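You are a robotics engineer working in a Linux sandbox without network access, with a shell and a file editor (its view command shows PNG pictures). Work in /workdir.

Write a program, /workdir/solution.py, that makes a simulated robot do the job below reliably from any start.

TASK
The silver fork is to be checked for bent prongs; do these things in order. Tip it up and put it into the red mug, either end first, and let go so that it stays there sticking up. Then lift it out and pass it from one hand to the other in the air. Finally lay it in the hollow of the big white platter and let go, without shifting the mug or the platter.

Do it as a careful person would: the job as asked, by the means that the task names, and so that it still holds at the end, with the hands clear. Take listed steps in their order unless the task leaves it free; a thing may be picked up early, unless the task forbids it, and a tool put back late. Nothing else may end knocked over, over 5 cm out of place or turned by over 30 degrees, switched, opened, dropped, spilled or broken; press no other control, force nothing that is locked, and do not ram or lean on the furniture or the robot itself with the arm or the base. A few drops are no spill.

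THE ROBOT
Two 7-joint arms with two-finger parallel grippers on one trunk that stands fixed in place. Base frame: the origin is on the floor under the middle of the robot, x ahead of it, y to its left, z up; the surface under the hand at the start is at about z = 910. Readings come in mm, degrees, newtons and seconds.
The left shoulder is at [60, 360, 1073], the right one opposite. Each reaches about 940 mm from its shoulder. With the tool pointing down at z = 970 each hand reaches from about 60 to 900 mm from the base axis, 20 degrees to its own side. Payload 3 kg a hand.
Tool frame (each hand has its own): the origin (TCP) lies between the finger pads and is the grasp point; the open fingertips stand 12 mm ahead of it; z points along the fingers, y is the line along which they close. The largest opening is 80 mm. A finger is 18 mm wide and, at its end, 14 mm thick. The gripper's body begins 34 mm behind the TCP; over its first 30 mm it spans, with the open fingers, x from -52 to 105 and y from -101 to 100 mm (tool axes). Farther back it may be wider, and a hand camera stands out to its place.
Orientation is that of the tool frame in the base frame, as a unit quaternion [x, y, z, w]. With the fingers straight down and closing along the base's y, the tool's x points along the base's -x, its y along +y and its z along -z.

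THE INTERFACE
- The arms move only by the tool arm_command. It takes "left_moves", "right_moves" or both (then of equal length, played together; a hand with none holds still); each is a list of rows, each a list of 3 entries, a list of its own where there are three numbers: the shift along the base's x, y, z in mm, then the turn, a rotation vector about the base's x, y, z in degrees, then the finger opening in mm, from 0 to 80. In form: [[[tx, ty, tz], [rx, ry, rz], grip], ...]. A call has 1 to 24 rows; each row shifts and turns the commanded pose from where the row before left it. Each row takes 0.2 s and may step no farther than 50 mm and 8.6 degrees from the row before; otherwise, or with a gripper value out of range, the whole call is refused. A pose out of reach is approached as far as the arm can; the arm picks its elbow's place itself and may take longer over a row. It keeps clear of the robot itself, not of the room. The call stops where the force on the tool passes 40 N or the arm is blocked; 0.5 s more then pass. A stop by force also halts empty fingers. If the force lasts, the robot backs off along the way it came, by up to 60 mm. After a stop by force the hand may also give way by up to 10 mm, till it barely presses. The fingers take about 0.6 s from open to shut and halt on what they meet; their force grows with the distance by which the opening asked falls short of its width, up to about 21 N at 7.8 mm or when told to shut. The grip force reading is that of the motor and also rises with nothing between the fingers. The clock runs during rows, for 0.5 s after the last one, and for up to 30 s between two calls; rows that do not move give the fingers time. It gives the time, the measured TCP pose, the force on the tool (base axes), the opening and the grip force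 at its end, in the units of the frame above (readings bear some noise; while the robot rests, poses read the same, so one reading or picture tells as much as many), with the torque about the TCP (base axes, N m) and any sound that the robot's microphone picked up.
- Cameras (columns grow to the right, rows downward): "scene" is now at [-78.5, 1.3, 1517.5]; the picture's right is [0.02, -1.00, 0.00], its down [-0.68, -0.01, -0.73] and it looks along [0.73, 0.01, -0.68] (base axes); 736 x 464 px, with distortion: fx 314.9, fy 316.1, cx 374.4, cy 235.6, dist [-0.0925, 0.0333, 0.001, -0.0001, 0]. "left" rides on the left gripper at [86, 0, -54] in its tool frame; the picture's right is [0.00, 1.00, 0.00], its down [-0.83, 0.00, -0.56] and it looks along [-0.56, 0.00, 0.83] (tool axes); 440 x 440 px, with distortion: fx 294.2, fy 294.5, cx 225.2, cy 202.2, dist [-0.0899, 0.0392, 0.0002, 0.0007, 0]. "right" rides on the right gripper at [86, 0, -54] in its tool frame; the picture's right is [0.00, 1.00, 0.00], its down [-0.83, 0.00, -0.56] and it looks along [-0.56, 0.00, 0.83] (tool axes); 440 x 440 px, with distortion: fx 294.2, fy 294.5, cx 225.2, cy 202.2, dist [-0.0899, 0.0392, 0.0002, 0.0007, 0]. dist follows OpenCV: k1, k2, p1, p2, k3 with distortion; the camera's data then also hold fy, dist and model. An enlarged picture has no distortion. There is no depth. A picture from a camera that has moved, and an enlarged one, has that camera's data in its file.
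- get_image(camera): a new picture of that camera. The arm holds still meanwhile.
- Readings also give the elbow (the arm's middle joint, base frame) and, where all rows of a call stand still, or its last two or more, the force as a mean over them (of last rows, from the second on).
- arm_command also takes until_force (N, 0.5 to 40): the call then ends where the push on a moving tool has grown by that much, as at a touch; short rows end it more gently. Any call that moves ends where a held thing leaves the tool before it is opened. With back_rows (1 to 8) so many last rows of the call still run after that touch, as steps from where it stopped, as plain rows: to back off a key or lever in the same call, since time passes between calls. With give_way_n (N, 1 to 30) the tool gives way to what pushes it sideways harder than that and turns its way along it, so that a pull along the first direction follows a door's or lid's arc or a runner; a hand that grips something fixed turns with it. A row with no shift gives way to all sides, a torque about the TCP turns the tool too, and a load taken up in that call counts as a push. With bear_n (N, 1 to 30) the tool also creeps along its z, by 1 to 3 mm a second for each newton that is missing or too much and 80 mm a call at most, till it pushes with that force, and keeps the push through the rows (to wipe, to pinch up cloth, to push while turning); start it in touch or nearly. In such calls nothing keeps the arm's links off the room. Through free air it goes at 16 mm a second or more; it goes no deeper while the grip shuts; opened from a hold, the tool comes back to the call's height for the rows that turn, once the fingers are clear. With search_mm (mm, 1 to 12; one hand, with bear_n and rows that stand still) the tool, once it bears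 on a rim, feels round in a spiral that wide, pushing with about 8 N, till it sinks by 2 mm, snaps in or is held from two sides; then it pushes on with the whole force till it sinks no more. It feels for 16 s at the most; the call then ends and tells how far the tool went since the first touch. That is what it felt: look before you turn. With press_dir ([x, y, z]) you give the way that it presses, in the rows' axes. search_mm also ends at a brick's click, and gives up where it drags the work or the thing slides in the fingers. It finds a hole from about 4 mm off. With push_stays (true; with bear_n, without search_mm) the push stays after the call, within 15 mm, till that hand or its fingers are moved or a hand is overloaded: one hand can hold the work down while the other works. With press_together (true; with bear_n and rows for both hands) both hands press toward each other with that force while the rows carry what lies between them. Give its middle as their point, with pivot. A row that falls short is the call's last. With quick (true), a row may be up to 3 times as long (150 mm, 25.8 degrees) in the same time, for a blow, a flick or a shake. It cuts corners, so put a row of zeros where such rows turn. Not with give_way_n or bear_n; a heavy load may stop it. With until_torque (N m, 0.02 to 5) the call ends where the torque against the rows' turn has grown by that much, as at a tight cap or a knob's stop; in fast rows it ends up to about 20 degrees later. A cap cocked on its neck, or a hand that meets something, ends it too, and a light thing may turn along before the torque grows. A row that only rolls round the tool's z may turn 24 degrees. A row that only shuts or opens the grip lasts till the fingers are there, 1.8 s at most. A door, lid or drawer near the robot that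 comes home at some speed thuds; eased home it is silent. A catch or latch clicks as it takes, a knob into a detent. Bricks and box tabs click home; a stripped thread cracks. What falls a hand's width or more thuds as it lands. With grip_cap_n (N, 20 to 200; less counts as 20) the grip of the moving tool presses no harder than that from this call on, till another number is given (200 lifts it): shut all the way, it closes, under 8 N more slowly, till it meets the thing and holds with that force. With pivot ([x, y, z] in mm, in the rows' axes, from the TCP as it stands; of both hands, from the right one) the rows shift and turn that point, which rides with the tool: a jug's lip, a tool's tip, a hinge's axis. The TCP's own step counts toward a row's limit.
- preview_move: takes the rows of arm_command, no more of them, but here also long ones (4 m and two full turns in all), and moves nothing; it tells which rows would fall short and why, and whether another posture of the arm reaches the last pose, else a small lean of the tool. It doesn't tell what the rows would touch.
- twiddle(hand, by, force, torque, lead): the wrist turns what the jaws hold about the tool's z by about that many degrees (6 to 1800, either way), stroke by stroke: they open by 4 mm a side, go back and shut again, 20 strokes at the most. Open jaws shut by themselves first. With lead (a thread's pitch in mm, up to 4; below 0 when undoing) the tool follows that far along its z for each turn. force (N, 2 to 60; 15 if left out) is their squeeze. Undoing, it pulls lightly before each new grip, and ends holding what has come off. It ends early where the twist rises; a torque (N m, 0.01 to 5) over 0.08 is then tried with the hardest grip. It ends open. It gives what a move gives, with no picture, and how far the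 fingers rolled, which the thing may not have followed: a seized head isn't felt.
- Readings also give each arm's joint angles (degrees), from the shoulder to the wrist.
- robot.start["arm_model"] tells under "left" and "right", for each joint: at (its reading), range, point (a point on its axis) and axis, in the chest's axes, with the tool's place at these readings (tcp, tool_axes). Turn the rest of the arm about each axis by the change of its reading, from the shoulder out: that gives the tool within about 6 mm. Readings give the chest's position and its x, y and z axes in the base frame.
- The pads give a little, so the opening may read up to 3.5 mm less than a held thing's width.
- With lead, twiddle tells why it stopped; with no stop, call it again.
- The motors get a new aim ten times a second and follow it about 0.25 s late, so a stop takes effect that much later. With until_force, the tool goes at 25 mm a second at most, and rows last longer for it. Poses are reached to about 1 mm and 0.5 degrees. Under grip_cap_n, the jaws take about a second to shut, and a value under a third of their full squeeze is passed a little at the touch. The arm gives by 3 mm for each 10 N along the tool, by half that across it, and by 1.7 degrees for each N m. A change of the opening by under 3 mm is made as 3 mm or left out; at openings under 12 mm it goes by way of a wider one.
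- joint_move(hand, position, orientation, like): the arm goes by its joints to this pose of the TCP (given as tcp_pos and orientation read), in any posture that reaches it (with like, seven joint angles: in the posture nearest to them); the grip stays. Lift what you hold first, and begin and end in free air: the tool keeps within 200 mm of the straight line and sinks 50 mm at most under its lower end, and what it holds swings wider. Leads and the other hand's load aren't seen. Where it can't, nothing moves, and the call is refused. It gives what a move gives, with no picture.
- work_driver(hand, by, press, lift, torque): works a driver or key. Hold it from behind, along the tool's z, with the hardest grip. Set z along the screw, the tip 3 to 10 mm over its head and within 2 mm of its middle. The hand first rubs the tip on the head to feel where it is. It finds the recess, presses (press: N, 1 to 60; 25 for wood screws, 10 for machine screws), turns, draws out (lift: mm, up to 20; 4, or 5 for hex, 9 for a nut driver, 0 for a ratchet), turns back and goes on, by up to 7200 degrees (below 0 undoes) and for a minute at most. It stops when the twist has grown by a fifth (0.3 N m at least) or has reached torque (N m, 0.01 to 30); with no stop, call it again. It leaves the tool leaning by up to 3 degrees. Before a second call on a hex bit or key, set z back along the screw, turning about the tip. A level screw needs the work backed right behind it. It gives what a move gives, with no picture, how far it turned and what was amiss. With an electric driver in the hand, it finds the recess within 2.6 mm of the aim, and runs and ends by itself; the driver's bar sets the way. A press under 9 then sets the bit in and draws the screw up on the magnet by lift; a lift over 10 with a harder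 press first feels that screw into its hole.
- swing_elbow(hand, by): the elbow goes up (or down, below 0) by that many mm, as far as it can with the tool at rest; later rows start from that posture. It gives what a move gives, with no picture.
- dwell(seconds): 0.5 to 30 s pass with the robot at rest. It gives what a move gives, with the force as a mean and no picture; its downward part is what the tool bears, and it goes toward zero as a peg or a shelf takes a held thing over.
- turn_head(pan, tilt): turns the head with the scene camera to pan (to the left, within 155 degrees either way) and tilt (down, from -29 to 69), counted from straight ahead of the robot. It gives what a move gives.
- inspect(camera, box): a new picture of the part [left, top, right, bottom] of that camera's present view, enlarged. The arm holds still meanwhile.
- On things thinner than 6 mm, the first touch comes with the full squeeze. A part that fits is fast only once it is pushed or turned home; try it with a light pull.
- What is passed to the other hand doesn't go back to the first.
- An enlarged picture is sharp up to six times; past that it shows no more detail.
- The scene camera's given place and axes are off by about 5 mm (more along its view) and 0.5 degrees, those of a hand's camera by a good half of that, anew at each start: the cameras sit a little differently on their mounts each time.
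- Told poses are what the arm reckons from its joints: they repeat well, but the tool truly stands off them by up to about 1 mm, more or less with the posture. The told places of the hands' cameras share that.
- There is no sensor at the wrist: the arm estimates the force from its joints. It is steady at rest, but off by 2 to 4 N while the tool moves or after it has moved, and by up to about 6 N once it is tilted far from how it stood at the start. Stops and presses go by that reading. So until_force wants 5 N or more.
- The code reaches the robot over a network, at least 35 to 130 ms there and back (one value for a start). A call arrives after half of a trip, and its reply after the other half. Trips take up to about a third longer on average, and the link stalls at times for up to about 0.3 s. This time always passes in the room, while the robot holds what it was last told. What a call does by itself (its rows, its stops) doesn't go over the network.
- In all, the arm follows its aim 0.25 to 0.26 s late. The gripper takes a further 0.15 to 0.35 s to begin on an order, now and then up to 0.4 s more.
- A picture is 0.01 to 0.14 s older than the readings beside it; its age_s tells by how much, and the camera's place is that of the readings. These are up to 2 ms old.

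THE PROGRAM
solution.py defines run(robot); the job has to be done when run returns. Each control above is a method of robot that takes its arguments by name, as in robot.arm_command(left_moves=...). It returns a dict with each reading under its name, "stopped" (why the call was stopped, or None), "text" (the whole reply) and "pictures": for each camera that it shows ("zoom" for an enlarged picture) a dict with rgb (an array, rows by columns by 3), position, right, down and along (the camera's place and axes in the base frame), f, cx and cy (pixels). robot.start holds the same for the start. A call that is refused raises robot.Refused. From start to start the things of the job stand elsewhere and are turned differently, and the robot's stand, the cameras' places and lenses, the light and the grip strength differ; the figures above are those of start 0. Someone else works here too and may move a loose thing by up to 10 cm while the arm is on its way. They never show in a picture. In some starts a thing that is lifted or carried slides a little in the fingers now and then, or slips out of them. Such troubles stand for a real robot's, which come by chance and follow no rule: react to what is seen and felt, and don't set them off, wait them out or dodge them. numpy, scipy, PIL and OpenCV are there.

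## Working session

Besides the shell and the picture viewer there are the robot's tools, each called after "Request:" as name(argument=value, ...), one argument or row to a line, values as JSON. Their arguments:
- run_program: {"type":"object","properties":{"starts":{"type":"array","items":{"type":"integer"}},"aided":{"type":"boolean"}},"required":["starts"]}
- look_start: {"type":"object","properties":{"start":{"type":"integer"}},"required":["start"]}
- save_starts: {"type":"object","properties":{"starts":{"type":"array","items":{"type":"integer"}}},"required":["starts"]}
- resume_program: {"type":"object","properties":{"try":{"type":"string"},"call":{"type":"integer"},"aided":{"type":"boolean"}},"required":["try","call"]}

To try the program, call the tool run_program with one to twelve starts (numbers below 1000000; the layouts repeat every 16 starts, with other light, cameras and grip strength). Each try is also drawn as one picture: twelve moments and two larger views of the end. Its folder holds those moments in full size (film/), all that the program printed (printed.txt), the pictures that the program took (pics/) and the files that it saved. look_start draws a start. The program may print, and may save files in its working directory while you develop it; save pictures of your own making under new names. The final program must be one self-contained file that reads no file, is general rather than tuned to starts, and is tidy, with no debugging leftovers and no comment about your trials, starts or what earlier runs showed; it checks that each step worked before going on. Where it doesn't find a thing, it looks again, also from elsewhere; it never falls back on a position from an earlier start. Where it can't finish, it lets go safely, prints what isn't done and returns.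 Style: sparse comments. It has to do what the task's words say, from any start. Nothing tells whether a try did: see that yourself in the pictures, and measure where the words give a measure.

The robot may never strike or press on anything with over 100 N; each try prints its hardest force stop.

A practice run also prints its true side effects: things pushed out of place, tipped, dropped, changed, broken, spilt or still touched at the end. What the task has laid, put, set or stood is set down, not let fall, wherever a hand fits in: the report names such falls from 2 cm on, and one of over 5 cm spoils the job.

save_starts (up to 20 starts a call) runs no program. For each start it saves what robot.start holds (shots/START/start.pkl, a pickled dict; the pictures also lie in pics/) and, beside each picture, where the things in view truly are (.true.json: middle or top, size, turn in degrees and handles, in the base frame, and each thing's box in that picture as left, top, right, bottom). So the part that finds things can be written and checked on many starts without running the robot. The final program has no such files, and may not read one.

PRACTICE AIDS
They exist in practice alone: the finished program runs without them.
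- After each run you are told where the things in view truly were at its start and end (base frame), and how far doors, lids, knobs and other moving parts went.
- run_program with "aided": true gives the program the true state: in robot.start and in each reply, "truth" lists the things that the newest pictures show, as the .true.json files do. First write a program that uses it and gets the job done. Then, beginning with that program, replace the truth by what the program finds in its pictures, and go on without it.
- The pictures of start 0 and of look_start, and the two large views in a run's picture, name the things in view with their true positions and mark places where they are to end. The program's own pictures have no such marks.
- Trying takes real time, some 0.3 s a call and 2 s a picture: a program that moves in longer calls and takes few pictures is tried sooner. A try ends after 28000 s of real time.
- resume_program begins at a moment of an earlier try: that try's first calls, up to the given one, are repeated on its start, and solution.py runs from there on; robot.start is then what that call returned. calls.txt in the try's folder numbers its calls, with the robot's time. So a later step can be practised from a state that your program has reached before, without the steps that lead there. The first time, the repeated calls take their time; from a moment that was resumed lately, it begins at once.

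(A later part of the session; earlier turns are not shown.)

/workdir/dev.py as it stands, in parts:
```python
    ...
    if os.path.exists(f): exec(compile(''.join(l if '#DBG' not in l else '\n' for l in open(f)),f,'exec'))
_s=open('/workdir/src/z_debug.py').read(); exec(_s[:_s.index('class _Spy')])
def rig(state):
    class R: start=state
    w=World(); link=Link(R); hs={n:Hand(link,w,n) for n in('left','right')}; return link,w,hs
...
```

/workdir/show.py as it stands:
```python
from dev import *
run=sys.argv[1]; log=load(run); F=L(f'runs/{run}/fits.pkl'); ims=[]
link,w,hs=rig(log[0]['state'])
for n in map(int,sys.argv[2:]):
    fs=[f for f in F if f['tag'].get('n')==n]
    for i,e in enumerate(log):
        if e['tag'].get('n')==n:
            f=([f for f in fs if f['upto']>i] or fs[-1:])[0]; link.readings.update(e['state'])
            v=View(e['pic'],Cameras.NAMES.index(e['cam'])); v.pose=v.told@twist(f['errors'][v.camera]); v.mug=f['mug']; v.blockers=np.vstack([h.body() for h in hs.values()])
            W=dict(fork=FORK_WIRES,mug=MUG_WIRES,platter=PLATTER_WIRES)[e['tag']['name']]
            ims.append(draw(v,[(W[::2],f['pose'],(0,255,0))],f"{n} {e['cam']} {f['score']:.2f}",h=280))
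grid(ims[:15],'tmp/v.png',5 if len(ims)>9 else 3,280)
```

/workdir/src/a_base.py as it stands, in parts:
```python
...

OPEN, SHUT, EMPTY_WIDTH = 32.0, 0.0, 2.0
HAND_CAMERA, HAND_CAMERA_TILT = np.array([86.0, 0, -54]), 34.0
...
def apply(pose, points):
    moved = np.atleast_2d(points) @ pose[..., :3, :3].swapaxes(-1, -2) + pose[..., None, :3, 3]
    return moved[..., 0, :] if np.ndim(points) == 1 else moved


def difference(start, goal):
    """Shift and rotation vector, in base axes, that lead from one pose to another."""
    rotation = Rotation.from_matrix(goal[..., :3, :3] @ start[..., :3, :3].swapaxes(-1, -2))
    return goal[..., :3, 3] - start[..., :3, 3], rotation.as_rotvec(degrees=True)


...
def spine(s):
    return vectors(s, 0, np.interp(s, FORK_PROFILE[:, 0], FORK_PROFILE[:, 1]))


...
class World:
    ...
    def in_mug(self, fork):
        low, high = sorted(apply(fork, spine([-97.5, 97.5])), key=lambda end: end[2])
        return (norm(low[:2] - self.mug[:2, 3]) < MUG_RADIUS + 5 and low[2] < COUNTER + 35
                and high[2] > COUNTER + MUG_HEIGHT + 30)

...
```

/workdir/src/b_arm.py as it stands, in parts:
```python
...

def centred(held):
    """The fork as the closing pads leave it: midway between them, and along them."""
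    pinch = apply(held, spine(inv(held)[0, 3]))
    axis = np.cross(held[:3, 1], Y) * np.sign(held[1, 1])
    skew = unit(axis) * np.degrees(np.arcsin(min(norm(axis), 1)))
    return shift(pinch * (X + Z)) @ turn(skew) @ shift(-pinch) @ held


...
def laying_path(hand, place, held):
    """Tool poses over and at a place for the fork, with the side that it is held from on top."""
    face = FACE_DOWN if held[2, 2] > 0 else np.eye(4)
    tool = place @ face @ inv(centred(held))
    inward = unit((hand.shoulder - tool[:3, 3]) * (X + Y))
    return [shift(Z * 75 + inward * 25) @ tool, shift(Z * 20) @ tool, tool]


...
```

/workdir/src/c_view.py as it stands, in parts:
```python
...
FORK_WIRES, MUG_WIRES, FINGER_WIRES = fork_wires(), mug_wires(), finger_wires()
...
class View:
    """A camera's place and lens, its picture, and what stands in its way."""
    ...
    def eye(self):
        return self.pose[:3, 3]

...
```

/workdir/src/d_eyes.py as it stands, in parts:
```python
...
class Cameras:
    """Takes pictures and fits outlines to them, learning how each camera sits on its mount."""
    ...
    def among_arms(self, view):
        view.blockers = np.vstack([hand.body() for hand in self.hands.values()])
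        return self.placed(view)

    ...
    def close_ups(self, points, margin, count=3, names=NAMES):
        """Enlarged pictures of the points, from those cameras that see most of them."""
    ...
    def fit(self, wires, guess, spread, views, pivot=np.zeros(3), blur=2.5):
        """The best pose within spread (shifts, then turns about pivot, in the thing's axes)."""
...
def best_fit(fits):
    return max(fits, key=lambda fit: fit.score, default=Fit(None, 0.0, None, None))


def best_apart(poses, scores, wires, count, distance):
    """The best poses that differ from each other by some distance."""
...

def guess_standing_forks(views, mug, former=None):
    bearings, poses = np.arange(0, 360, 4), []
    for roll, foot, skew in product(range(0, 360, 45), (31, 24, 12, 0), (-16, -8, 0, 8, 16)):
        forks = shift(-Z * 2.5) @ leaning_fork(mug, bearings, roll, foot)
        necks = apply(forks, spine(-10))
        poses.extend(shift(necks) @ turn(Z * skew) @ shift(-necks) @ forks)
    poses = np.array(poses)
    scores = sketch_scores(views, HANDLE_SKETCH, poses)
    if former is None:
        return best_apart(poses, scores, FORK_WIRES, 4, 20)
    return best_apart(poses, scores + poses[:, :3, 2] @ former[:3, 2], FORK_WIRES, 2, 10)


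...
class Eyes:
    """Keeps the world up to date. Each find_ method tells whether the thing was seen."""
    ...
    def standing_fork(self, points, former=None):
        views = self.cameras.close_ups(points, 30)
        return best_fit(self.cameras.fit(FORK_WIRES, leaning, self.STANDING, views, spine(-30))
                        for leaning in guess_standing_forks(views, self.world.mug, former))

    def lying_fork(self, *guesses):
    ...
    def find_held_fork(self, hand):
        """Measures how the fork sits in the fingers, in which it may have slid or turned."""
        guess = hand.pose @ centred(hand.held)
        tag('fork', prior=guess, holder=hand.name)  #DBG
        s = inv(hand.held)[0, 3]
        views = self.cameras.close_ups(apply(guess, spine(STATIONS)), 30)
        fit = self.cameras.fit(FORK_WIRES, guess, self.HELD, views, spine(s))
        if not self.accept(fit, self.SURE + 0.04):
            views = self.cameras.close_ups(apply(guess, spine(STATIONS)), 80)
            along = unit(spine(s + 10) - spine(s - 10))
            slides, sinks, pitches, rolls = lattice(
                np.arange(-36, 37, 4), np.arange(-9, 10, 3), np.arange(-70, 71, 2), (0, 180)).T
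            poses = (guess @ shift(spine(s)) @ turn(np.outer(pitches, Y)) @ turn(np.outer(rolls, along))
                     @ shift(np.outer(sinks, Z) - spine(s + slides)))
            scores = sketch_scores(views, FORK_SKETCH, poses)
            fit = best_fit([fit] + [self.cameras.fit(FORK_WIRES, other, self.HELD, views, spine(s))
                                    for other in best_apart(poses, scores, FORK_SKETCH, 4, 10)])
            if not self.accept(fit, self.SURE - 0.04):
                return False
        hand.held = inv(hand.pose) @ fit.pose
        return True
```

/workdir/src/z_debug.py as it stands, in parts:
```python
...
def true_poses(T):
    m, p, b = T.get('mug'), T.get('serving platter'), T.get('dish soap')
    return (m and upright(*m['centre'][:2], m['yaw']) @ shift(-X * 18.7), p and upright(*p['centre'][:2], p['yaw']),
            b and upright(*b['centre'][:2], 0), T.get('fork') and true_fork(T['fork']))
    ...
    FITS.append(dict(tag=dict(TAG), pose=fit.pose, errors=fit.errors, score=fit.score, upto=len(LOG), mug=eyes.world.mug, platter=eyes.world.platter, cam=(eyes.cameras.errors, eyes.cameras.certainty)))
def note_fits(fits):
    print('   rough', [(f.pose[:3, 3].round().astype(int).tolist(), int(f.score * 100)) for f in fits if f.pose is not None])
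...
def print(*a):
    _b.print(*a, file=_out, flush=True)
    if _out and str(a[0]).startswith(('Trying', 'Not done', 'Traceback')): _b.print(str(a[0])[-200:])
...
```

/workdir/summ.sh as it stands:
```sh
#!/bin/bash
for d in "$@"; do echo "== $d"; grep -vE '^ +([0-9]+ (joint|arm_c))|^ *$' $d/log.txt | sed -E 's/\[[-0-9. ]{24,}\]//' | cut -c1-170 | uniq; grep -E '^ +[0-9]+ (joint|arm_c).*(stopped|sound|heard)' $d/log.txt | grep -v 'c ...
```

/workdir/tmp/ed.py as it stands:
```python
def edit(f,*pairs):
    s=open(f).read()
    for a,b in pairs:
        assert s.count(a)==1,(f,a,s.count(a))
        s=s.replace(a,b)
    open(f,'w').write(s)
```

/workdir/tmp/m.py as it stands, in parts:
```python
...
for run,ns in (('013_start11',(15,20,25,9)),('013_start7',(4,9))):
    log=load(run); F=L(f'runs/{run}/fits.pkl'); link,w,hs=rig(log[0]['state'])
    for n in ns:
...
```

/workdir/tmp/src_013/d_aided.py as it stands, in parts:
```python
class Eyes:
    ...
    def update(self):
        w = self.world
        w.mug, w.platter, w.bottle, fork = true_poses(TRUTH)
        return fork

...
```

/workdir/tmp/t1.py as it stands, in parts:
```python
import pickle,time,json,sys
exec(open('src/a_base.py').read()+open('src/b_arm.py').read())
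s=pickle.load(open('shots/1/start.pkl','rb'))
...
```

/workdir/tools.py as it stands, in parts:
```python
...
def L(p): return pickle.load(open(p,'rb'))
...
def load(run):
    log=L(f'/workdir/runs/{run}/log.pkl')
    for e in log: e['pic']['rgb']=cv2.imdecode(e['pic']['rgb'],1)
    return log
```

Request:
run_program(
  starts=[1,12,11,2,10,13,14,15],
  aided=true,
)

```text
start 1: the program ran to its end; ended at 179 s after 131 calls; force stops 0; side effects: none; picture: runs/014_start1/film.png
truly, at the start (base frame, mm): fork middle [622.0, -107.0, 921.0], turned 104.0 degrees; mug top [824.0, -162.0, 917.0], turned 112.0 degrees; serving platter middle [964.0, 137.0, 924.0], turned -170.0 degrees; mug middle [817.0, -145.0, 957.0], turned 112.0 degrees; tea towel middle [878.0, -393.0, 913.0], its own corners [[711.0, -279.0, 911.0], [713.0, -284.0, 913.0], [720.0, -283.0, 914.0], [724.0, -283.0, 916.0]], 27% lying open
truly, at the end (base frame, mm): fork middle [935.0, 132.0, 929.0], turned -10.0 degrees; mug top [824.0, -162.0, 917.0], turned 112.0 degrees; serving platter middle [964.0, 137.0, 924.0], turned -170.0 degrees; mug middle [817.0, -145.0, 957.0], turned 112.0 degrees
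truly, parts that move: top sink unit drawer slides from 0 (shut) to 475 (open) mm: 0 at the start, 0 to 0 on the way, 0 at the end; second sink unit drawer slides from 0 (shut) to 475 (open) mm: 0 at the start, 0 to 0 on the way, 0 at the end

start 12: the program ran to its end; ended at 220 s after 161 calls; force stops 0; side effects: none; picture: runs/014_start12/film.png
truly, at the start (base frame, mm): fork middle [638.0, -255.0, 921.0], turned -9.0 degrees; mug top [838.0, -245.0, 917.0], turned -39.0 degrees; serving platter middle [959.0, 93.0, 924.0], turned 19.0 degrees
truly, at the end (base frame, mm): fork middle [946.0, 88.0, 927.0], turned -1.0 degrees; mug top [838.0, -245.0, 917.0], turned -39.0 degrees; serving platter middle [959.0, 93.0, 924.0], turned 19.0 degrees; mug middle [852.0, -256.0, 957.0], turned -39.0 degrees
truly, parts that move: top sink unit drawer slides from 0 (shut) to 475 (open) mm: 0 at the start, 0 to 0 on the way, 0 at the end; second sink unit drawer slides from 0 (shut) to 475 (open) mm: 0 at the start, 0 to 0 on the way, 0 at the end; tap lever turns from 0 (shut) to 40 (open) degrees: 0 at the start, 0 to 0 on the way, 0 at the end; tap spout turns from 0 (shut) to 60 (open) degrees: 0 at the start, 0 to 0 on the way, 0 at the end

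start 11: the program ran to its end; ended at 424 s after 394 calls; force stops 0; side effects: none; picture: runs/014_start11/film.png
truly, at the start (base frame, mm): fork middle [641.0, -171.0, 921.0], turned 81.0 degrees; mug top [738.0, -146.0, 917.0], turned 34.0 degrees; serving platter middle [809.0, 135.0, 924.0], turned 96.0 degrees; mug middle [753.0, -136.0, 957.0], turned 34.0 degrees; tea towel middle [828.0, -443.0, 913.0], its own corners [[661.0, -329.0, 911.0], [663.0, -334.0, 913.0], [670.0, -333.0, 914.0], [674.0, -333.0, 916.0]], 27% lying open
truly, at the end (base frame, mm): fork middle [734.0, -173.0, 999.0], turned 70.0 degrees; mug top [737.0, -145.0, 917.0], turned 37.0 degrees; serving platter middle [809.0, 135.0, 924.0], turned 96.0 degrees; mug middle [752.0, -135.0, 957.0], turned 37.0 degrees
truly, parts that move: top sink unit drawer slides from 0 (shut) to 475 (open) mm: 0 at the start, 0 to 0 on the way, 0 at the end; second sink unit drawer slides from 0 (shut) to 475 (open) mm: 0 at the start, 0 to 0 on the way, 0 at the end; tap spout turns from 0 (shut) to 60 (open) degrees: 0 at the start, 0 to 0 on the way, 0 at the end
Trying again: the fork is out of sight.
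Trying again: the fork is nowhere to be seen.
Trying again: the fork is nowhere to be seen.
Trying again: the fork is nowhere to be seen.
Trying again: the fork is nowhere to be seen.
Trying again: the fork is nowhere to be seen.
Trying again: the fork is nowhere to be seen.
Trying again: the fork is nowhere to be seen.
Not done:

start 2: the program ran to its end; ended at 187 s after 130 calls; force stops 0; side effects: none; picture: runs/014_start2/film.png
truly, at the start (base frame, mm): fork middle [552.0, 21.0, 921.0], turned 84.0 degrees; mug top [756.0, -249.0, 917.0], turned 53.0 degrees; serving platter middle [820.0, 177.0, 924.0], turned 0.0 degrees; mug middle [767.0, -235.0, 957.0], turned 53.0 degrees
truly, at the end (base frame, mm): fork middle [820.0, 176.0, 927.0], turned 180.0 degrees; mug top [756.0, -249.0, 917.0], turned 53.0 degrees; serving platter middle [820.0, 177.0, 924.0], turned 0.0 degrees; mug middle [767.0, -235.0, 957.0], turned 53.0 degrees
truly, parts that move: top sink unit drawer slides from 0 (shut) to 475 (open) mm: 0 at the start, 0 to 0 on the way, 0 at the end; second sink unit drawer slides from 0 (shut) to 475 (open) mm: 0 at the start, 0 to 0 on the way, 0 at the end; tap spout turns from 0 (shut) to 60 (open) degrees: 0 at the start, 0 to 0 on the way, 0 at the end; tap lever turns from 0 (shut) to 40 (open) degrees: 0 at the start, 0 to 0 on the way, 0 at the end

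start 10: the program ran to its end; ended at 176 s after 134 calls; force stops 0; side effects: none; picture: runs/014_start10/film.png
truly, at the start (base frame, mm): fork middle [580.0, -84.0, 921.0], turned -83.0 degrees; mug top [687.0, -178.0, 917.0], turned 20.0 degrees; serving platter middle [830.0, 123.0, 924.0], turned -77.0 degrees; mug middle [704.0, -172.0, 957.0], turned 20.0 degrees
truly, at the end (base frame, mm): fork middle [830.0, 123.0, 927.0], turned 102.0 degrees; mug top [687.0, -178.0, 917.0], turned 20.0 degrees; serving platter middle [830.0, 123.0, 924.0], turned -77.0 degrees; mug middle [704.0, -172.0, 957.0], turned 20.0 degrees
truly, parts that move: top sink unit drawer slides from 0 (shut) to 475 (open) mm: 0 at the start, 0 to 0 on the way, 0 at the end; second sink unit drawer slides from 0 (shut) to 475 (open) mm: 0 at the start, 0 to 0 on the way, 0 at the end

start 13: the program ran to its end; ended at 183 s after 134 calls; force stops 0; side effects: none; picture: runs/014_start13/film.png
truly, at the start (base frame, mm): fork middle [620.0, -185.0, 921.0], turned 103.0 degrees; mug top [753.0, -166.0, 917.0], turned 23.0 degrees; serving platter middle [782.0, 90.0, 924.0], turned 0.0 degrees; mug middle [769.0, -159.0, 957.0], turned 23.0 degrees
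truly, at the end (base frame, mm): fork middle [782.0, 89.0, 927.0], turned -180.0 degrees; mug top [753.0, -166.0, 917.0], turned 23.0 degrees; serving platter middle [782.0, 90.0, 924.0], turned 0.0 degrees; mug middle [769.0, -159.0, 957.0], turned 23.0 degrees
truly, parts that move: top sink unit drawer slides from 0 (shut) to 475 (open) mm: 0 at the start, 0 to 0 on the way, 0 at the end; second sink unit drawer slides from 0 (shut) to 475 (open) mm: 0 at the start, 0 to 0 on the way, 0 at the end

start 14: the program ran to its end; ended at 218 s after 159 calls; force stops 0; side effects: none; picture: runs/014_start14/film.png
truly, at the start (base frame, mm): fork middle [683.0, -96.0, 921.0], turned -93.0 degrees; mug top [896.0, -177.0, 917.0], turned 151.0 degrees; serving platter middle [848.0, 144.0, 924.0], turned -90.0 degrees; tea towel middle [828.0, -393.0, 913.0], its own corners [[661.0, -279.0, 911.0], [663.0, -284.0, 913.0], [670.0, -283.0, 914.0], [674.0, -283.0, 916.0]], 27% lying open; mug middle [880.0, -168.0, 957.0], turned 151.0 degrees; top sink unit drawer middle [774.0, -252.0, 786.0], slid to 0.0 (shut 0.0, open 475.0)
truly, at the end (base frame, mm): fork middle [849.0, 144.0, 927.0], turned 109.0 degrees; mug top [896.0, -177.0, 917.0], turned 151.0 degrees; serving platter middle [848.0, 144.0, 924.0], turned -90.0 degrees
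truly, parts that move: top sink unit drawer slides from 0 (shut) to 475 (open) mm: 0 at the start, 0 to 0 on the way, 0 at the end; second sink unit drawer slides from 0 (shut) to 475 (open) mm: 0 at the start, 0 to 0 on the way, 0 at the end

start 15: the program ran to its end; ended at 180 s after 131 calls; force stops 0; side effects: none; picture: runs/014_start15/film.png
truly, at the start (base frame, mm): fork middle [581.0, -293.0, 921.0], turned 130.0 degrees; mug top [784.0, -166.0, 917.0], turned -40.0 degrees; serving platter middle [877.0, 167.0, 924.0], turned 93.0 degrees; mug middle [798.0, -177.0, 957.0], turned -40.0 degrees; tea towel middle [828.0, -393.0, 913.0], its own corners [[661.0, -279.0, 911.0], [663.0, -284.0, 913.0], [670.0, -283.0, 914.0], [674.0, -283.0, 916.0]], 27% lying open
truly, at the end (base frame, mm): fork middle [878.0, 168.0, 927.0], turned 112.0 degrees; mug top [784.0, -166.0, 917.0], turned -40.0 degrees; serving platter middle [877.0, 167.0, 924.0], turned 93.0 degrees; mug middle [798.0, -177.0, 957.0], turned -40.0 degrees
truly, parts that move: top sink unit drawer slides from 0 (shut) to 475 (open) mm: 0 at the start, 0 to 0 on the way, 0 at the end; second sink unit drawer slides from 0 (shut) to 475 (open) mm: 0 at the start, 0 to 0 on the way, 0 at the end; tap lever turns from 0 (shut) to 40 (open) degrees: 0 at the start, 0 to 0 on the way, 0 at the end
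```

```bash
cd /workdir; awk '/PLAN right stand/{f=1} f' runs/014_start11/log.txt | sed -E 's/\[[-0-9, ]{24,}\] F/F/' | cut -c1-200 | head -75
```

```text
PLAN right stand the fork in the mug [270, 180, 24]
   fit 13 mug  OK 0.68 [ 739. -146.  910.] 35 err [1, -1, 0, 0, 0, 1] 
   fit 14 fork right OK 0.69 [ 739. -194. 1137.] 89 err [1, 0, 0, 1, 0, 0] moved 6
   68 arm_c right t 114.0 [739.2, -193.1, 1137.8] F [-1.2, 0.0, -0.1] w 8.2 | fork [739.0, -182.0, 1102.0] 90.0 63 
   fit 15 mug  OK 0.67 [ 740. -146.  910.] 35 err [1, -1, 0, 0, 0, 1] 
   fit 16 fork right OK 0.65 [ 740. -192. 1096.] 90 err [1, -1, -1, -1, 0, 0] moved 1
   73 arm_c right t 117.3 [739.6, -192.6, 1088.9] F [-0.8, -0.6, 0.4] w 8.2 | fork [739.0, -182.0, 1053.0] 91.0 63 
   74 arm_c right t 119.5 [739.8, -186.0, 1039.9] F [-0.2, -0.2, -0.7] w 8.2 | fork [740.0, -175.0, 1004.0] 90.0 63 
   fit 17 mug  OK 0.69 [ 740. -146.  910.] 35 err [2, -1, 0, 0, 0, 1] 
   76 arm_c right t 121.7 [739.8, -186.1, 1040.0] F [-0.1, -0.3, -0.2] w 32.0 | fork [739.0, -172.0, 998.0] 95.0 60 
   77 arm_c right t 123.9 [739.3, -178.5, 1115.3] F [-1.3, 0.2, -0.7] w 32.0 | fork [739.0, -172.0, 998.0] 95.0 60 
   fit 18 fork  OK 0.71 [ 741. -182.  991.] 94 err [0, 0, -1, 3, 1, 0] moved 9
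   go right lift the fork out 1.1 [-22, 52, 13, 77, 82, 107, 55]
   82 joint right t 134.6 [676.5, -195.3, 1245.6] F [-0.8, 0.5, -0.1] w 32.0 | fork [739.0, -172.0, 998.0] 95.0 60 
   83 joint right t 136.5 [684.6, -183.3, 1127.6] F [1.4, 0.1, 0.9] w 32.0 | fork [739.0, -172.0, 998.0] 95.0 60 
   84 joint right t 138.4 [748.6, -298.2, 1234.7] F [3.9, 2.2, 0.6] w 32.0 | fork [739.0, -172.0, 998.0] 95.0 60 
   85 joint right t 139.6 [748.9, -298.0, 1034.0] F [4.8, 2.1, 3.1] w 32.0 | fork [739.0, -172.0, 998.0] 95.0 60 
PLAN right lift the fork out [-72, -75, 180]
   fit 19 mug  OK 0.69 [ 739. -146.  910.] 35 err [1, -1, 0, 0, 0, 1] 
   fit 20 fork  OK 0.65 [ 741. -183.  992.] 96 err [0, -1, -2, 0, 1, 0] moved 2
   90 arm_c right t 143.4 [749.3, -256.2, 1045.7] F [3.8, 2.1, 1.9] w 32.0 | fork [739.0, -172.0, 998.0] 95.0 60 
   fit 21 mug  OK 0.69 [ 739. -146.  910.] 35 err [1, -1, 0, 0, 0, 1] 
   fit 22 fork  OK 0.55 [ 734. -184.  993.] 104 err [-1, 7, -1, 39, 0, 5] moved 11
   95 arm_c right t 147.6 [748.6, -297.8, 1034.7] F [4.0, 1.7, 0.3] w 32.0 | fork [739.0, -172.0, 998.0] 95.0 60 
   go right lift the fork out 1.06 [-11, 22, 8, 89, 47, 74, -76]
   96 joint right t 151.8 [748.4, -297.8, 1095.1] F [2.8, 2.0, 1.2] w 32.0 | fork [739.0, -172.0, 998.0] 95.0 60 
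   97 joint right t 153.9 [742.2, -273.0, 1150.9] F [3.6, -0.6, 0.2] w 32.0 | fork [739.0, -172.0, 998.0] 95.0 60 
   98 joint right t 156.1 [738.1, -281.0, 1242.1] F [2.8, 0.8, 1.8] w 32.0 | fork [739.0, -172.0, 998.0] 95.0 60 
   99 joint right t 157.3 [738.2, -280.5, 1112.1] F [2.4, 1.7, 2.4] w 32.0 | fork [739.0, -172.0, 998.0] 95.0 60 
PLAN right lift the fork out [-72, -20, 0]
   fit 23 mug  OK 0.69 [ 740. -146.  910.] 35 err [1, -1, 0, 0, 0, 1] 
   fit 24 fork  OK 0.6 [ 733. -182.  993.] 103 err [0, 7, 0, 40, 0, 4] moved 2
   104 arm_c right t 161.3 [739.3, -247.7, 1083.9] F [1.2, 0.5, -0.1] w 32.0 | fork [739.0, -172.0, 998.0] 95.0 60 
   fit 25 mug  OK 0.69 [ 740. -146.  910.] 35 err [1, -1, 0, 0, 0, 1] 
   fit 26 fork  OK 0.58 [ 733. -183.  992.] 103 err [0, 7, 0, 40, 1, 4] moved 1
   109 arm_c right t 165.9 [741.9, -217.4, 1055.6] F [2.3, 0.7, 2.5] w 32.0 | fork [739.0, -172.0, 998.0] 95.0 60 
   !! MOVED mug [753.5, -135.5, 957.0] [751.9, -133.7, 957.0] 34.0 37.0 call 110 arm_command
   110 arm_c right t 168.0 [742.3, -218.5, 1060.5] F [2.0, -0.4, 9.9] w 2.3 | fork [737.0, -175.0, 1003.0] 89.0 74 
   111 arm_c right t 171.4 [751.7, -225.6, 1197.0] F [1.4, 2.2, 0.5] w 2.3 | fork [747.0, -182.0, 1140.0] 89.0 74 
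   fit 27 fork right REJECT 0.37 [ 744. -193. 1135.] 101 err [-1, 11, 7, 86, 0, 7] moved 8
   fit 27 fork right REJECT 0.38 [ 757. -179. 1144.] 90 err [-2, -9, 6, -90, 1, -6] moved 30
Trying again: the fork is out of sight.
   fit 28 mug  OK 0.69 [ 738. -145.  910.] 35 err [1, -1, 0, 0, 0, -2] 
   fit 29 platter  OK 0.81 [809. 135. 910.] -85 err [0, 0, 0, 0, 1, -1] 
   fit 30 fork right REJECT 0.37 [ 745. -193. 1135.] 101 err [-1, 11, 6, 86, -1, 6] moved 8
   fit 30 fork right REJECT 0.39 [ 758. -184. 1157.] 94 err [-15, -11, 6, -91, -2, -5] moved 35
   go left get out of the way 0.04 [4, -3, -3, 94, 6, 83, -49]
   130 joint left t 184.3 [621.1, 329.5, 1269.4] F [-0.4, 0.7, 0.8] w 80.0 | fork [747.0, -183.0, 1140.0] 90.0 74 
   go right get out of the way 0.04 [-2, -3, 3, 94, 7, 83, -49]
   131 joint right t 186.3 [620.2, -329.1, 1329.8] F [0.5, -0.5, 0.3] w 2.3 | fork [616.0, -331.0, 1258.0] -92.0 95 
   132 joint right t 187.4 [620.8, -329.0, 1269.6] F [1.3, -0.9, 1.0] w 2.3 | fork [616.0, -331.0, 1198.0] -92.0 95 
   fit 31 mug  OK 0.7 [ 738. -144.  910.] 35 err [1, 0, 0, 0, 0, -2] 
   fit 32 platter  OK 0.75 [809. 136. 910.] -85 err [1, 0, 0, 0, 1, -1] 
   fit 33 fork right REJECT 0.43 [ 613. -341. 1200.] -123 err [-3, 2, 21, -166, -5, -20] moved 11
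   fit 33 fork right REJECT 0.45 [ 614. -340. 1201.] -125 err [-4, 2, 20, -166, -4, -25] moved 9
   go left get out of the way 0.05 [13, -19, 2, 109, 1, 92, 8]
   143 joint left t 195.0 [483.3, 240.2, 1272.7] F [-0.1, -1.5, 0.4] w 80.0 | fork [616.0, -331.0, 1198.0] -92.0 95 
   go right get out of the way 0.05 [13, -19, 2, 109, 1, 92, 8]
   144 joint right t 197.3 [483.3, -240.4, 1273.3] F [0.7, -0.7, -0.2] w 2.3 | fork [465.0, -240.0, 1204.0] -156.0 95 
   fit 34 mug  OK 0.64 [ 738. -146.  910.] 35 err [1, -1, 0, 0, 0, -2] 
   fit 35 platter  OK 0.82 [809. 135. 910.] -85 err [0, 0, 0, 0, 1, -1] 
   fit 36 fork right REJECT 0.39 [ 457. -245. 1200.] -170 err [7, 8, 8, 88, -2, 5] moved 11
   fit 36 fork right REJECT 0.39 [ 457. -245. 1200.] -170 err [7, 8, 8, 88, -2, 5] moved 11
Trying again: the fork is nowhere to be seen.
   go left get out of the way 0.08 [9, -32, -5, 133, 16, 63, -52]
   155 joint left t 204.8 [493.4, 291.9, 1225.1] F [0.1, -0.7, 0.6] w 80.0 | fork [466.0, -240.0, 1204.0] -156.0 95 
   fit 37 mug  OK 0.72 [ 738. -145.  910.] 35 err [1, -1, 0, 0, 0, -2] 
   fit 38 platter  OK 0.81 [809. 135. 910.] -85 err [0, 0, 0, 0, 1, -1] 
   fit 39 fork right REJECT 0.38 [ 455. -245. 1203.] -170 err [5, 11, 8, 88, -2, 5] moved 8
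   fit 39 fork right REJECT 0.41 [ 457. -245. 1212.] -170 err [-4, 11, 7, 89, -1, 6] moved 12
   go left get out of the way 0.04 [4, -3, -3, 94, 6, 83, -49]
   168 joint left t 213.1 [621.0, 329.5, 1270.0] F [-0.3, 0.2, 0.8] w 80.0 | fork [466.0, -241.0, 1204.0] -156.0 95 
   go right get out of the way 0.05 [4, -3, -3, 94, 6, 83, -49]
   169 joint right t 215.4 [620.7, -329.0, 1269.7] F [1.3, 0.9, -0.2] w 2.3 | fork [616.0, -331.0, 1198.0] -92.0 95 
   fit 40 mug  OK 0.7 [ 738. -145.  910.] 35 err [1, 0, 0, 0, 0, -2] 
```

```bash
cd /workdir && ./summ.sh runs/014_start{1,12,2,10,13,14,15} | grep -vE 'fit.*OK 0.[6-9]|^   go |mug  OK 0.5' | cut -c1-130
```

```text
== runs/014_start1
   rough [([620, -106, 909], 63), ([711, -395, 924], 41), ([623, -115, 909], 39), ([709, -385, 924], 38), ([1185, -45, 923], 36), 
   rough [([853, -142, 1002], 11)]
PLAN right pick up the fork [-42, 55, 180, 0]
PLAN right stand the fork in the mug [255, 0, 12]
PLAN right lift the fork out [-72, 0, 0]
PLAN left take the fork [-24, 62, 180]
PLAN left lay the fork in the platter [30, 160]
cpu 72 pics 81
== runs/014_start12
   rough [([637, -255, 908], 67), ([1118, 77, 928], 47), ([1119, 154, 928], 47), ([655, -445, 926], 43), ([656, -427, 925], 41), (
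   rough [([874, -255, 1010], 15)]
PLAN right pick up the fork [-42, 55, 180, 0]
PLAN right stand the fork in the mug [240, 0, 24]
PLAN right lift the fork out [-72, 0, 180]
PLAN left take the fork [-24, 90, 180]
PLAN left lay the fork aside [640.0, 240.0, 90.0]
PLAN left pick up the fork [-42, 55, 180, 0]
PLAN left lay the fork in the platter [-14, -20]
cpu 85 pics 97
== runs/014_start2
   rough [([552, 20, 908], 65), ([1135, -18, 924], 39), ([1130, -349, 910], 39), ([757, 294, 925], 39), ([1133, -11, 924], 38), ([
   rough [([731, -258, 998], 13)]
PLAN right pick up the fork [-42, 55, 180, 0]
   fit 4 mug  OK 0.49 [ 756. -250.  910.] 55 err [0, 0, 0, 0, 0, 2] 
PLAN right stand the fork in the mug [270, 180, 24]
PLAN right lift the fork out [-72, -75, 180]
PLAN left take the fork [-24, 128, 0]
PLAN left lay the fork in the platter [0, 0]
cpu 79 pics 81
== runs/014_start10
   rough [([580, -85, 908], 68), ([579, -79, 909], 44), ([704, 114, 927], 37), ([1140, -44, 924], 36), ([662, -435, 924], 35), ([8
   rough [([662, -211, 993], 16)]
PLAN right pick up the fork [-42, 55, 180, 0]
PLAN right stand the fork in the mug [120, 180, 24]
PLAN right lift the fork out [-72, 0, 180]
PLAN left take the fork [-24, 128, 0]
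PLAN left lay the fork in the platter [0, 0]
cpu 76 pics 85
== runs/014_start13
   rough [([618, -186, 909], 61), ([683, -663, 909], 42), ([621, -192, 909], 41), ([703, -454, 927], 38), ([706, -435, 924], 38), 
   rough [([713, -163, 994], 16)]
PLAN right pick up the fork [-55, 55, 180, 0]
PLAN right stand the fork in the mug [120, 180, 24]
PLAN right lift the fork out [-72, 0, 180]
PLAN left take the fork [-24, 128, 0]
PLAN left lay the fork in the platter [0, 0]
cpu 76 pics 81
== runs/014_start14
   rough [([682, -96, 908], 67), ([958, -157, 911], 40), ([683, -102, 908], 39), ([655, -397, 924], 39), ([768, -280, 908], 38), (
   rough [([931, -150, 1005], 20)]
PLAN right pick up the fork [-42, 65, 180, 0]
   fit 7 fork  REJECT 0.08 [684. -96. 908.] -93 err [-36, -46, -2, 0, 0, -12] moved 2
   rough [([1118, -289, 924], 51), ([733, -129, 907], 44), ([774, 482, 925], 43), ([747, 32, 951], 39), ([726, 183, 929], 37), ([7
   rough [([911, -189, 1005], 0)]
PLAN right pick up the fork [-42, 65, 180, 0]
   fit 8 mug  REJECT 0.3 [ 896. -178.  910.] 150 err [0, 1, 0, 0, 0, -1] 
   fit 8 mug  REJECT 0.4 [ 897. -177.  910.] 0 err [-1, 0, 0, 0, 0, -151] 
PLAN right stand the fork in the mug [225, 0, 12]
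PLAN right lift the fork out [-72, 0, 180]
PLAN left take the fork [-24, 128, 0]
PLAN left lay the fork in the platter [0, 200]
cpu 100 pics 107
== runs/014_start15
   rough [([582, -293, 908], 70), ([725, 336, 907], 41), ([721, 335, 920], 40), ([1140, -87, 923], 33), ([663, -396, 925], 33), ([
   rough [([822, -151, 1010], 10)]
PLAN right pick up the fork [-42, 55, 180, 0]
PLAN right stand the fork in the mug [255, 0, 12]
PLAN right lift the fork out [-72, 0, 180]
PLAN left take the fork [-24, 128, 0]
PLAN left lay the fork in the platter [0, 20]
cpu 75 pics 83
```

```bash
cd /workdir && sed -i 's/h=280))/h=H))/; s/,280)$/,H)/; s/^run=sys/H=int(os.environ.get("H",280)); run=sys/' show.py && H=400 ./py show.py 014_start11 20 22 24
```

```text
(no output)
```

View /workdir/tmp/v.png

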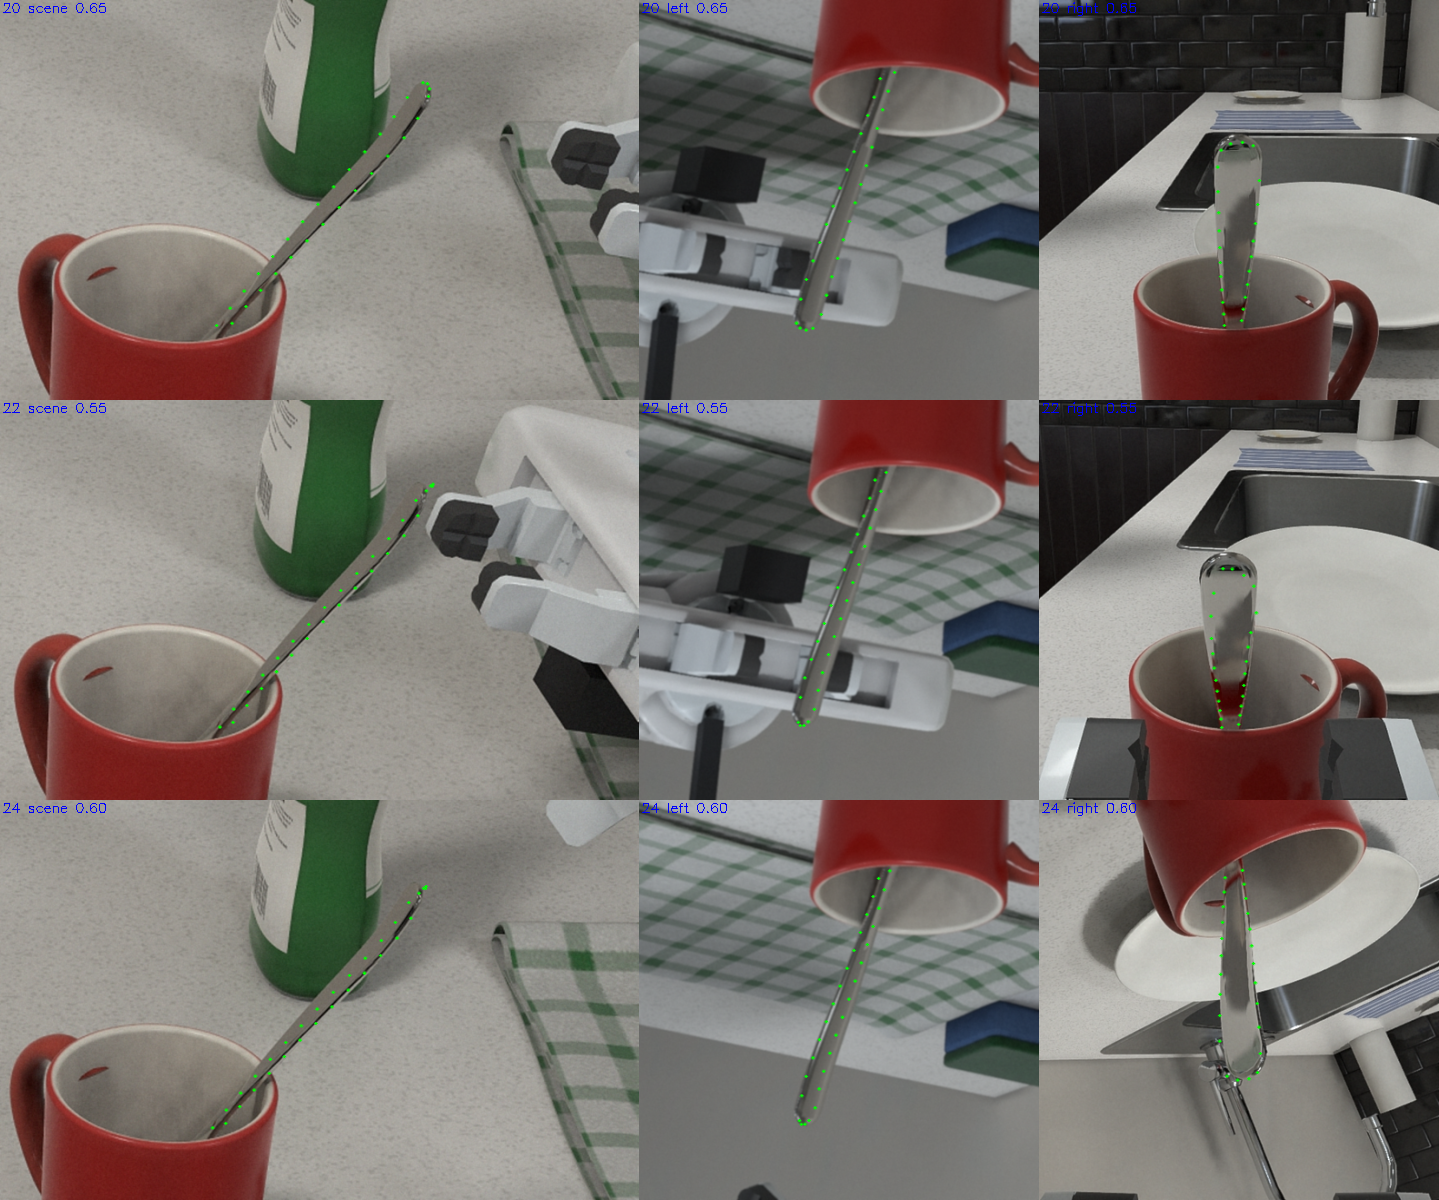

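```bash
cd /workdir && ./py - <<'E'
from tmp.ed import edit
edit('src/d_eyes.py',
('def guess_standing_forks(views, mug, former=None):','def guess_standing_forks(views, mug):'),
('''    if former is None:
        return best_apart(poses, scores, FORK_WIRES, 4, 20)
    return best_apart(poses, scores + poses[:, :3, 2] @ former[:3, 2], FORK_WIRES, 2, 10)
''','''    faces = np.where(np.abs(poses[:, 2, 1]) < 0.01, np.sign(poses[:, 2, 2]), 0)
    return [pose for face in (-1, 0, 1)
            for pose in best_apart(poses[faces == face], scores[faces == face], FORK_WIRES, 2, 12)]
'''),
('''        views = self.cameras.close_ups(points, 30)
        return best_fit(self.cameras.fit(FORK_WIRES, leaning, self.STANDING, views, spine(-30))
                        for leaning in guess_standing_forks(views, self.world.mug, former))
''','''        """Reflections make its roll hard to see; it is likeliest flat on the rim and as it was."""
        def likelihood(fit):
            same = 0 if former is None else fit.pose[:3, 2] @ former[:3, 2]
            return fit.score - 0.3 * abs(fit.pose[2, 1]) + 0.05 * same

        views = self.cameras.close_ups(points, 30)
        if not views:
            return best_fit([])
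        guesses = guess_standing_forks(views, self.world.mug) + ([] if former is None else [former])
        fits = [self.cameras.fit(FORK_WIRES, guess, self.STANDING, views, spine(-30)) for guess in guesses]
        note_standing(fits, likelihood)  #DBG
        return max(fits, key=likelihood)
'''),
('''                np.arange(-36, 37, 4), np.arange(-9, 10, 3), np.arange(-70, 71, 2), (0, 180)).T''','''                np.arange(-36, 37, 4), np.arange(-9, 10, 3), np.arange(-70, 71, 2), (0, 180)).T'''),
('''        guess = hand.pose @ centred(hand.held)
''','''        guess = hand.pose @ centred(hand.held, flat=hand.width < FLAT_WIDTH)
'''))
edit('src/a_base.py',('OPEN, SHUT, EMPTY_WIDTH = 32.0, 0.0, 2.0','OPEN, SHUT, EMPTY_WIDTH, FLAT_WIDTH = 32.0, 0.0, 1.2, 3.7'))
edit('src/b_arm.py',('def centred(held):','def centred(held, flat=False):'),
('midway between them, and along them."""','midway between them, by its edges or else flat."""'),
('''    axis = np.cross(held[:3, 1], Y) * np.sign(held[1, 1])
''','''    across = held[:3, 2 if flat else 1]
    axis = np.cross(across, Y) * np.copysign(1, across[1])
'''),
('inv(centred(held))','inv(centred(held, flat=abs(held[1, 2]) > 0.7))'))
edit('src/z_debug.py',('def note_fits(','def note_standing(fits, f): pass\ndef note_fits('))
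E
cat > tmp/st.py <<'E'
from dev import *
def one(run):
    log=load(run); F=L(f'runs/{run}/fits.pkl'); link,w,hs=rig(dict(log[0]['state'],pictures={e['cam']:e['pic'] for e in log[:3]}))
    E=Eyes.__new__(Eyes); E.world=w; E.cameras=Cameras(link,w,list(hs.values())); done=set(); out=[]
    for f in F:
        n=f['tag'].get('n'); p=f['tag'].get('prior')
        if f['tag'].get('name')!='fork' or 'holder' in f['tag'] or n in done or p is None: continue
        done.add(n); w.mug=f['mug']
        if not w.in_mug(p): continue
        es=[e for e in log[:f['upto']] if e['tag'].get('n')==n][:3]; E.cameras.errors,E.cameras.certainty=f['cam']; link.readings.update(es[0]['state'])
        vs=[E.cameras.among_arms(View(e['pic'],Cameras.NAMES.index(e['cam']))) for e in es]; E.cameras.close_ups=lambda *a:vs
        t=true_poses(es[-1]['truth'])[3]; line=f'{run} {n} {len(vs)} was {f["score"]:.2f}'
        for former in (p,None):
            t0=time.time(); g=E.standing_fork(None,former); r=difference(np.eye(4),inv(t)@g.pose)[1]
            line+=f' | {g.score:.2f} {(apply(inv(t)@g.pose,spine(-72))-spine(-72)).round().astype(int).tolist()} {r.round().astype(int).tolist()}'
        out.append(line+f' yz {t[2,1]:.2f} {time.time()-t0:.1f}s')
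    print('\n'.join(out),flush=True)
from multiprocessing import Pool
Pool(2).map(one,[d[5:] for a in sys.argv[1:] for d in sorted(glob.glob(f'runs/{a}*'))],1)
E
./py tmp/st.py 012 013 014
```

```text
012_start3 14 3 was 0.70 | 0.71 [0, 0, 0] [7, 0, 1] | 0.71 [0, 0, 0] [7, 0, 1] yz 0.00 3.6s
012_start3 16 3 was 0.65 | 0.67 [0, 1, 1] [-3, 1, 0] | 0.67 [0, 1, 1] [-3, 1, 0] yz 0.00 3.8s
012_start3 18 3 was 0.66 | 0.66 [0, 0, 0] [-2, 0, 0] | 0.66 [0, 0, 0] [-2, 0, 0] yz 0.00 3.9s
012_start0 21 3 was 0.75 | 0.79 [0, 0, 0] [1, 0, 0] | 0.76 [0, 0, 0] [3, 1, 0] yz -0.01 3.9s
012_start0 23 3 was 0.69 | 0.76 [1, 0, 0] [1, 0, 0] | 0.76 [0, 0, 0] [1, 0, 0] yz -0.01 4.4s
012_start0 25 3 was 0.62 | 0.73 [0, 0, 0] [1, 0, 0] | 0.73 [0, 0, 0] [1, 0, 0] yz -0.01 3.6s

012_start9 14 3 was 0.72 | 0.72 [1, 0, -1] [0, 1, 0] | 0.72 [1, 0, -1] [0, 1, 0] yz -0.00 3.9s
012_start9 16 3 was 0.73 | 0.72 [1, 0, -1] [-1, 1, 0] | 0.72 [1, 0, -1] [-1, 1, 0] yz -0.00 3.5s
012_start9 18 3 was 0.73 | 0.73 [1, 0, -1] [-1, 1, 0] | 0.73 [1, 0, -1] [-1, 1, 0] yz -0.00 3.6s
013_start11 14 3 was 0.71 | 0.71 [1, 0, -2] [0, 1, 0] | 0.71 [1, 0, -2] [0, 1, 0] yz 0.00 3.2s
013_start11 16 1 was 0.15 | 0.25 [1, 0, 0] [-1, 2, 0] | 0.29 [4, -22, 1] [156, 23, 16] yz 0.00 1.7s
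013_start11 21 1 was 0.47 | 0.52 [0, 0, 1] [3, 2, 0] | 0.20 [13, -54, 12] [-38, -3, 23] yz 0.00 1.7s
013_start11 26 3 was 0.60 | 0.60 [3, 0, -1] [7, 0, 0] | 0.60 [3, 0, -1] [7, 0, 0] yz -0.05 4.0s
013_start11 28 2 was 0.67 | 0.68 [4, 0, -1] [6, 0, 0] | 0.67 [3, 0, -1] [6, 0, 0] yz -0.05 2.8s
013_start12 39 3 was 0.71 | 0.71 [1, 1, 0] [5, 0, 1] | 0.71 [1, 1, 0] [0, 0, 0] yz -0.00 3.5s
013_start12 41 3 was 0.54 | 0.56 [0, 1, 0] [0, 1, 0] | 0.54 [0, 0, 0] [2, 0, 1] yz -0.00 3.7s
013_start12 43 3 was 0.50 | 0.58 [1, 0, 0] [2, 0, -1] | 0.54 [0, 2, 0] [1, 1, 0] yz -0.00 3.6s
013_start4 14 3 was 0.77 | 0.77 [0, 0, 0] [0, 0, 0] | 0.77 [0, 0, 0] [0, 0, 0] yz -0.00 3.9s
013_start4 16 3 was 0.70 | 0.71 [0, 0, 0] [-1, 1, 0] | 0.70 [0, -1, 0] [5, 0, 2] yz -0.00 3.6s
013_start4 18 3 was 0.70 | 0.72 [0, 0, 0] [4, 1, 0] | 0.70 [0, 0, 0] [-2, 1, 0] yz -0.00 3.8s
013_start7 14 3 was 0.77 | 0.77 [2, 0, -1] [7, 0, 1] | 0.77 [2, 0, -1] [7, 0, 1] yz 0.00 3.7s
013_start7 16 3 was 0.72 | 0.74 [1, 0, -1] [0, 0, 0] | 0.72 [2, 0, -1] [-1, 0, 0] yz 0.00 3.7s
013_start7 18 3 was 0.70 | 0.71 [2, 0, -1] [-4, 0, 0] | 0.70 [2, 0, -1] [-4, 0, 0] yz 0.00 3.5s
013_start9 14 3 was 0.72 | 0.72 [1, 1, 0] [-2, 1, 0] | 0.72 [1, 1, 0] [-2, 1, 0] yz 0.01 3.9s
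013_start9 16 3 was 0.70 | 0.71 [1, 0, 1] [0, 1, 0] | 0.69 [1, 0, 1] [0, 0, 0] yz 0.01 3.8s
013_start9 18 3 was 0.72 | 0.72 [1, 0, 1] [1, 1, 0] | 0.72 [1, 0, 1] [1, 1, 0] yz 0.01 3.6s
014_start1 14 3 was 0.69 | 0.71 [0, 0, -2] [2, -1, 1] | 0.69 [3, 0, -2] [-5, 0, 0] yz -0.00 3.2s
014_start1 16 3 was 0.64 | 0.65 [2, 0, -1] [-2, 0, 0] | 0.64 [2, 0, -1] [1, 0, 1] yz -0.00 3.6s
014_start1 18 3 was 0.65 | 0.67 [1, 0, -1] [1, 0, 0] | 0.65 [2, 0, -1] [2, 0, 0] yz -0.00 4.0s
014_start10 14 3 was 0.72 | 0.72 [1, 0, 0] [2, 1, 0] | 0.72 [1, 0, 0] [2, 1, 0] yz -0.01 3.7s
014_start10 16 3 was 0.70 | 0.70 [1, 0, 0] [3, 1, 0] | 0.70 [1, 0, 0] [3, 1, 0] yz -0.01 3.9s
014_start10 18 3 was 0.71 | 0.71 [1, 0, 0] [2, 0, 0] | 0.71 [2, 0, 0] [1, 0, 0] yz -0.01 4.1s
014_start12 14 3 was 0.76 | 0.76 [0, 1, 0] [2, 0, 0] | 0.76 [0, 1, 0] [1, 0, 1] yz -0.00 3.6s
014_start12 16 3 was 0.73 | 0.74 [0, 0, 0] [2, 0, 1] | 0.74 [0, 0, 0] [2, 0, 1] yz -0.00 4.2s
014_start12 18 3 was 0.69 | 0.72 [0, 0, 0] [-5, 0, 0] | 0.69 [0, 0, 0] [-9, 0, -1] yz -0.00 4.0s
014_start11 18 3 was 0.71 | 0.71 [0, 0, 0] [3, 1, 0] | 0.71 [0, 0, 0] [3, 1, 0] yz -0.02 3.4s
014_start11 20 3 was 0.65 | 0.66 [0, -1, 0] [1, 1, 0] | 0.66 [0, -1, -1] [1, 1, 0] yz -0.02 3.6s
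014_start11 22 3 was 0.55 | 0.64 [0, -1, 0] [0, 1, 0] | 0.63 [0, -1, -1] [1, 1, 0] yz -0.02 3.8s
014_start11 24 3 was 0.60 | 0.68 [1, -1, -1] [0, 1, 0] | 0.68 [1, -1, -1] [0, 1, 0] yz -0.02 4.0s
014_start11 26 3 was 0.58 | 0.68 [0, -1, 0] [-1, 1, 0] | 0.68 [0, -1, 0] [-1, 1, 0] yz -0.02 4.0s
014_start13 14 3 was 0.67 | 0.67 [1, 0, -1] [1, 1, 0] | 0.67 [1, 0, -1] [1, 1, 0] yz 0.00 3.5s
014_start13 16 3 was 0.66 | 0.67 [1, -1, -1] [1, 0, 0] | 0.67 [1, -1, -1] [1, 0, 0] yz 0.00 3.4s
014_start13 18 3 was 0.67 | 0.67 [1, -1, -1] [1, -1, 0] | 0.67 [1, -1, -2] [1, -1, 0] yz 0.00 3.3s
014_start14 18 3 was 0.73 | 0.74 [0, 1, -1] [-2, 0, -1] | 0.74 [4, 1, 0] [5, 0, 0] yz -0.02 3.2s
014_start14 20 3 was 0.71 | 0.72 [3, 1, 0] [-5, 0, -1] | 0.71 [4, 1, -1] [6, 0, 0] yz -0.02 3.2s
014_start14 22 3 was 0.70 | 0.71 [3, 0, -1] [-4, 0, 0] | 0.70 [3, 0, -1] [-4, 0, 0] yz -0.02 3.1s
014_start15 14 3 was 0.74 | 0.72 [0, -1, -2] [2, -1, 1] | 0.72 [0, -1, -2] [2, -1, 1] yz -0.02 3.7s
014_start15 16 3 was 0.69 | 0.69 [4, -1, -2] [0, -1, 1] | 0.69 [4, -1, -2] [0, -1, 1] yz -0.02 4.1s
014_start15 18 3 was 0.67 | 0.71 [2, -1, -2] [-3, -1, 1] | 0.67 [0, -1, -2] [11, -1, 2] yz -0.02 3.2s
014_start2 14 3 was 0.75 | 0.75 [1, -1, 0] [0, 0, 0] | 0.75 [1, -1, 0] [0, 0, 0] yz -0.00 3.1s
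014_start2 16 3 was 0.71 | 0.71 [0, -1, 0] [-1, 1, 0] | 0.71 [0, -1, 0] [-2, 1, 0] yz -0.00 3.2s
014_start2 18 3 was 0.69 | 0.72 [0, -1, 0] [-3, 1, 0] | 0.69 [-2, -1, 0] [0, 1, 0] yz -0.00 3.2s
```

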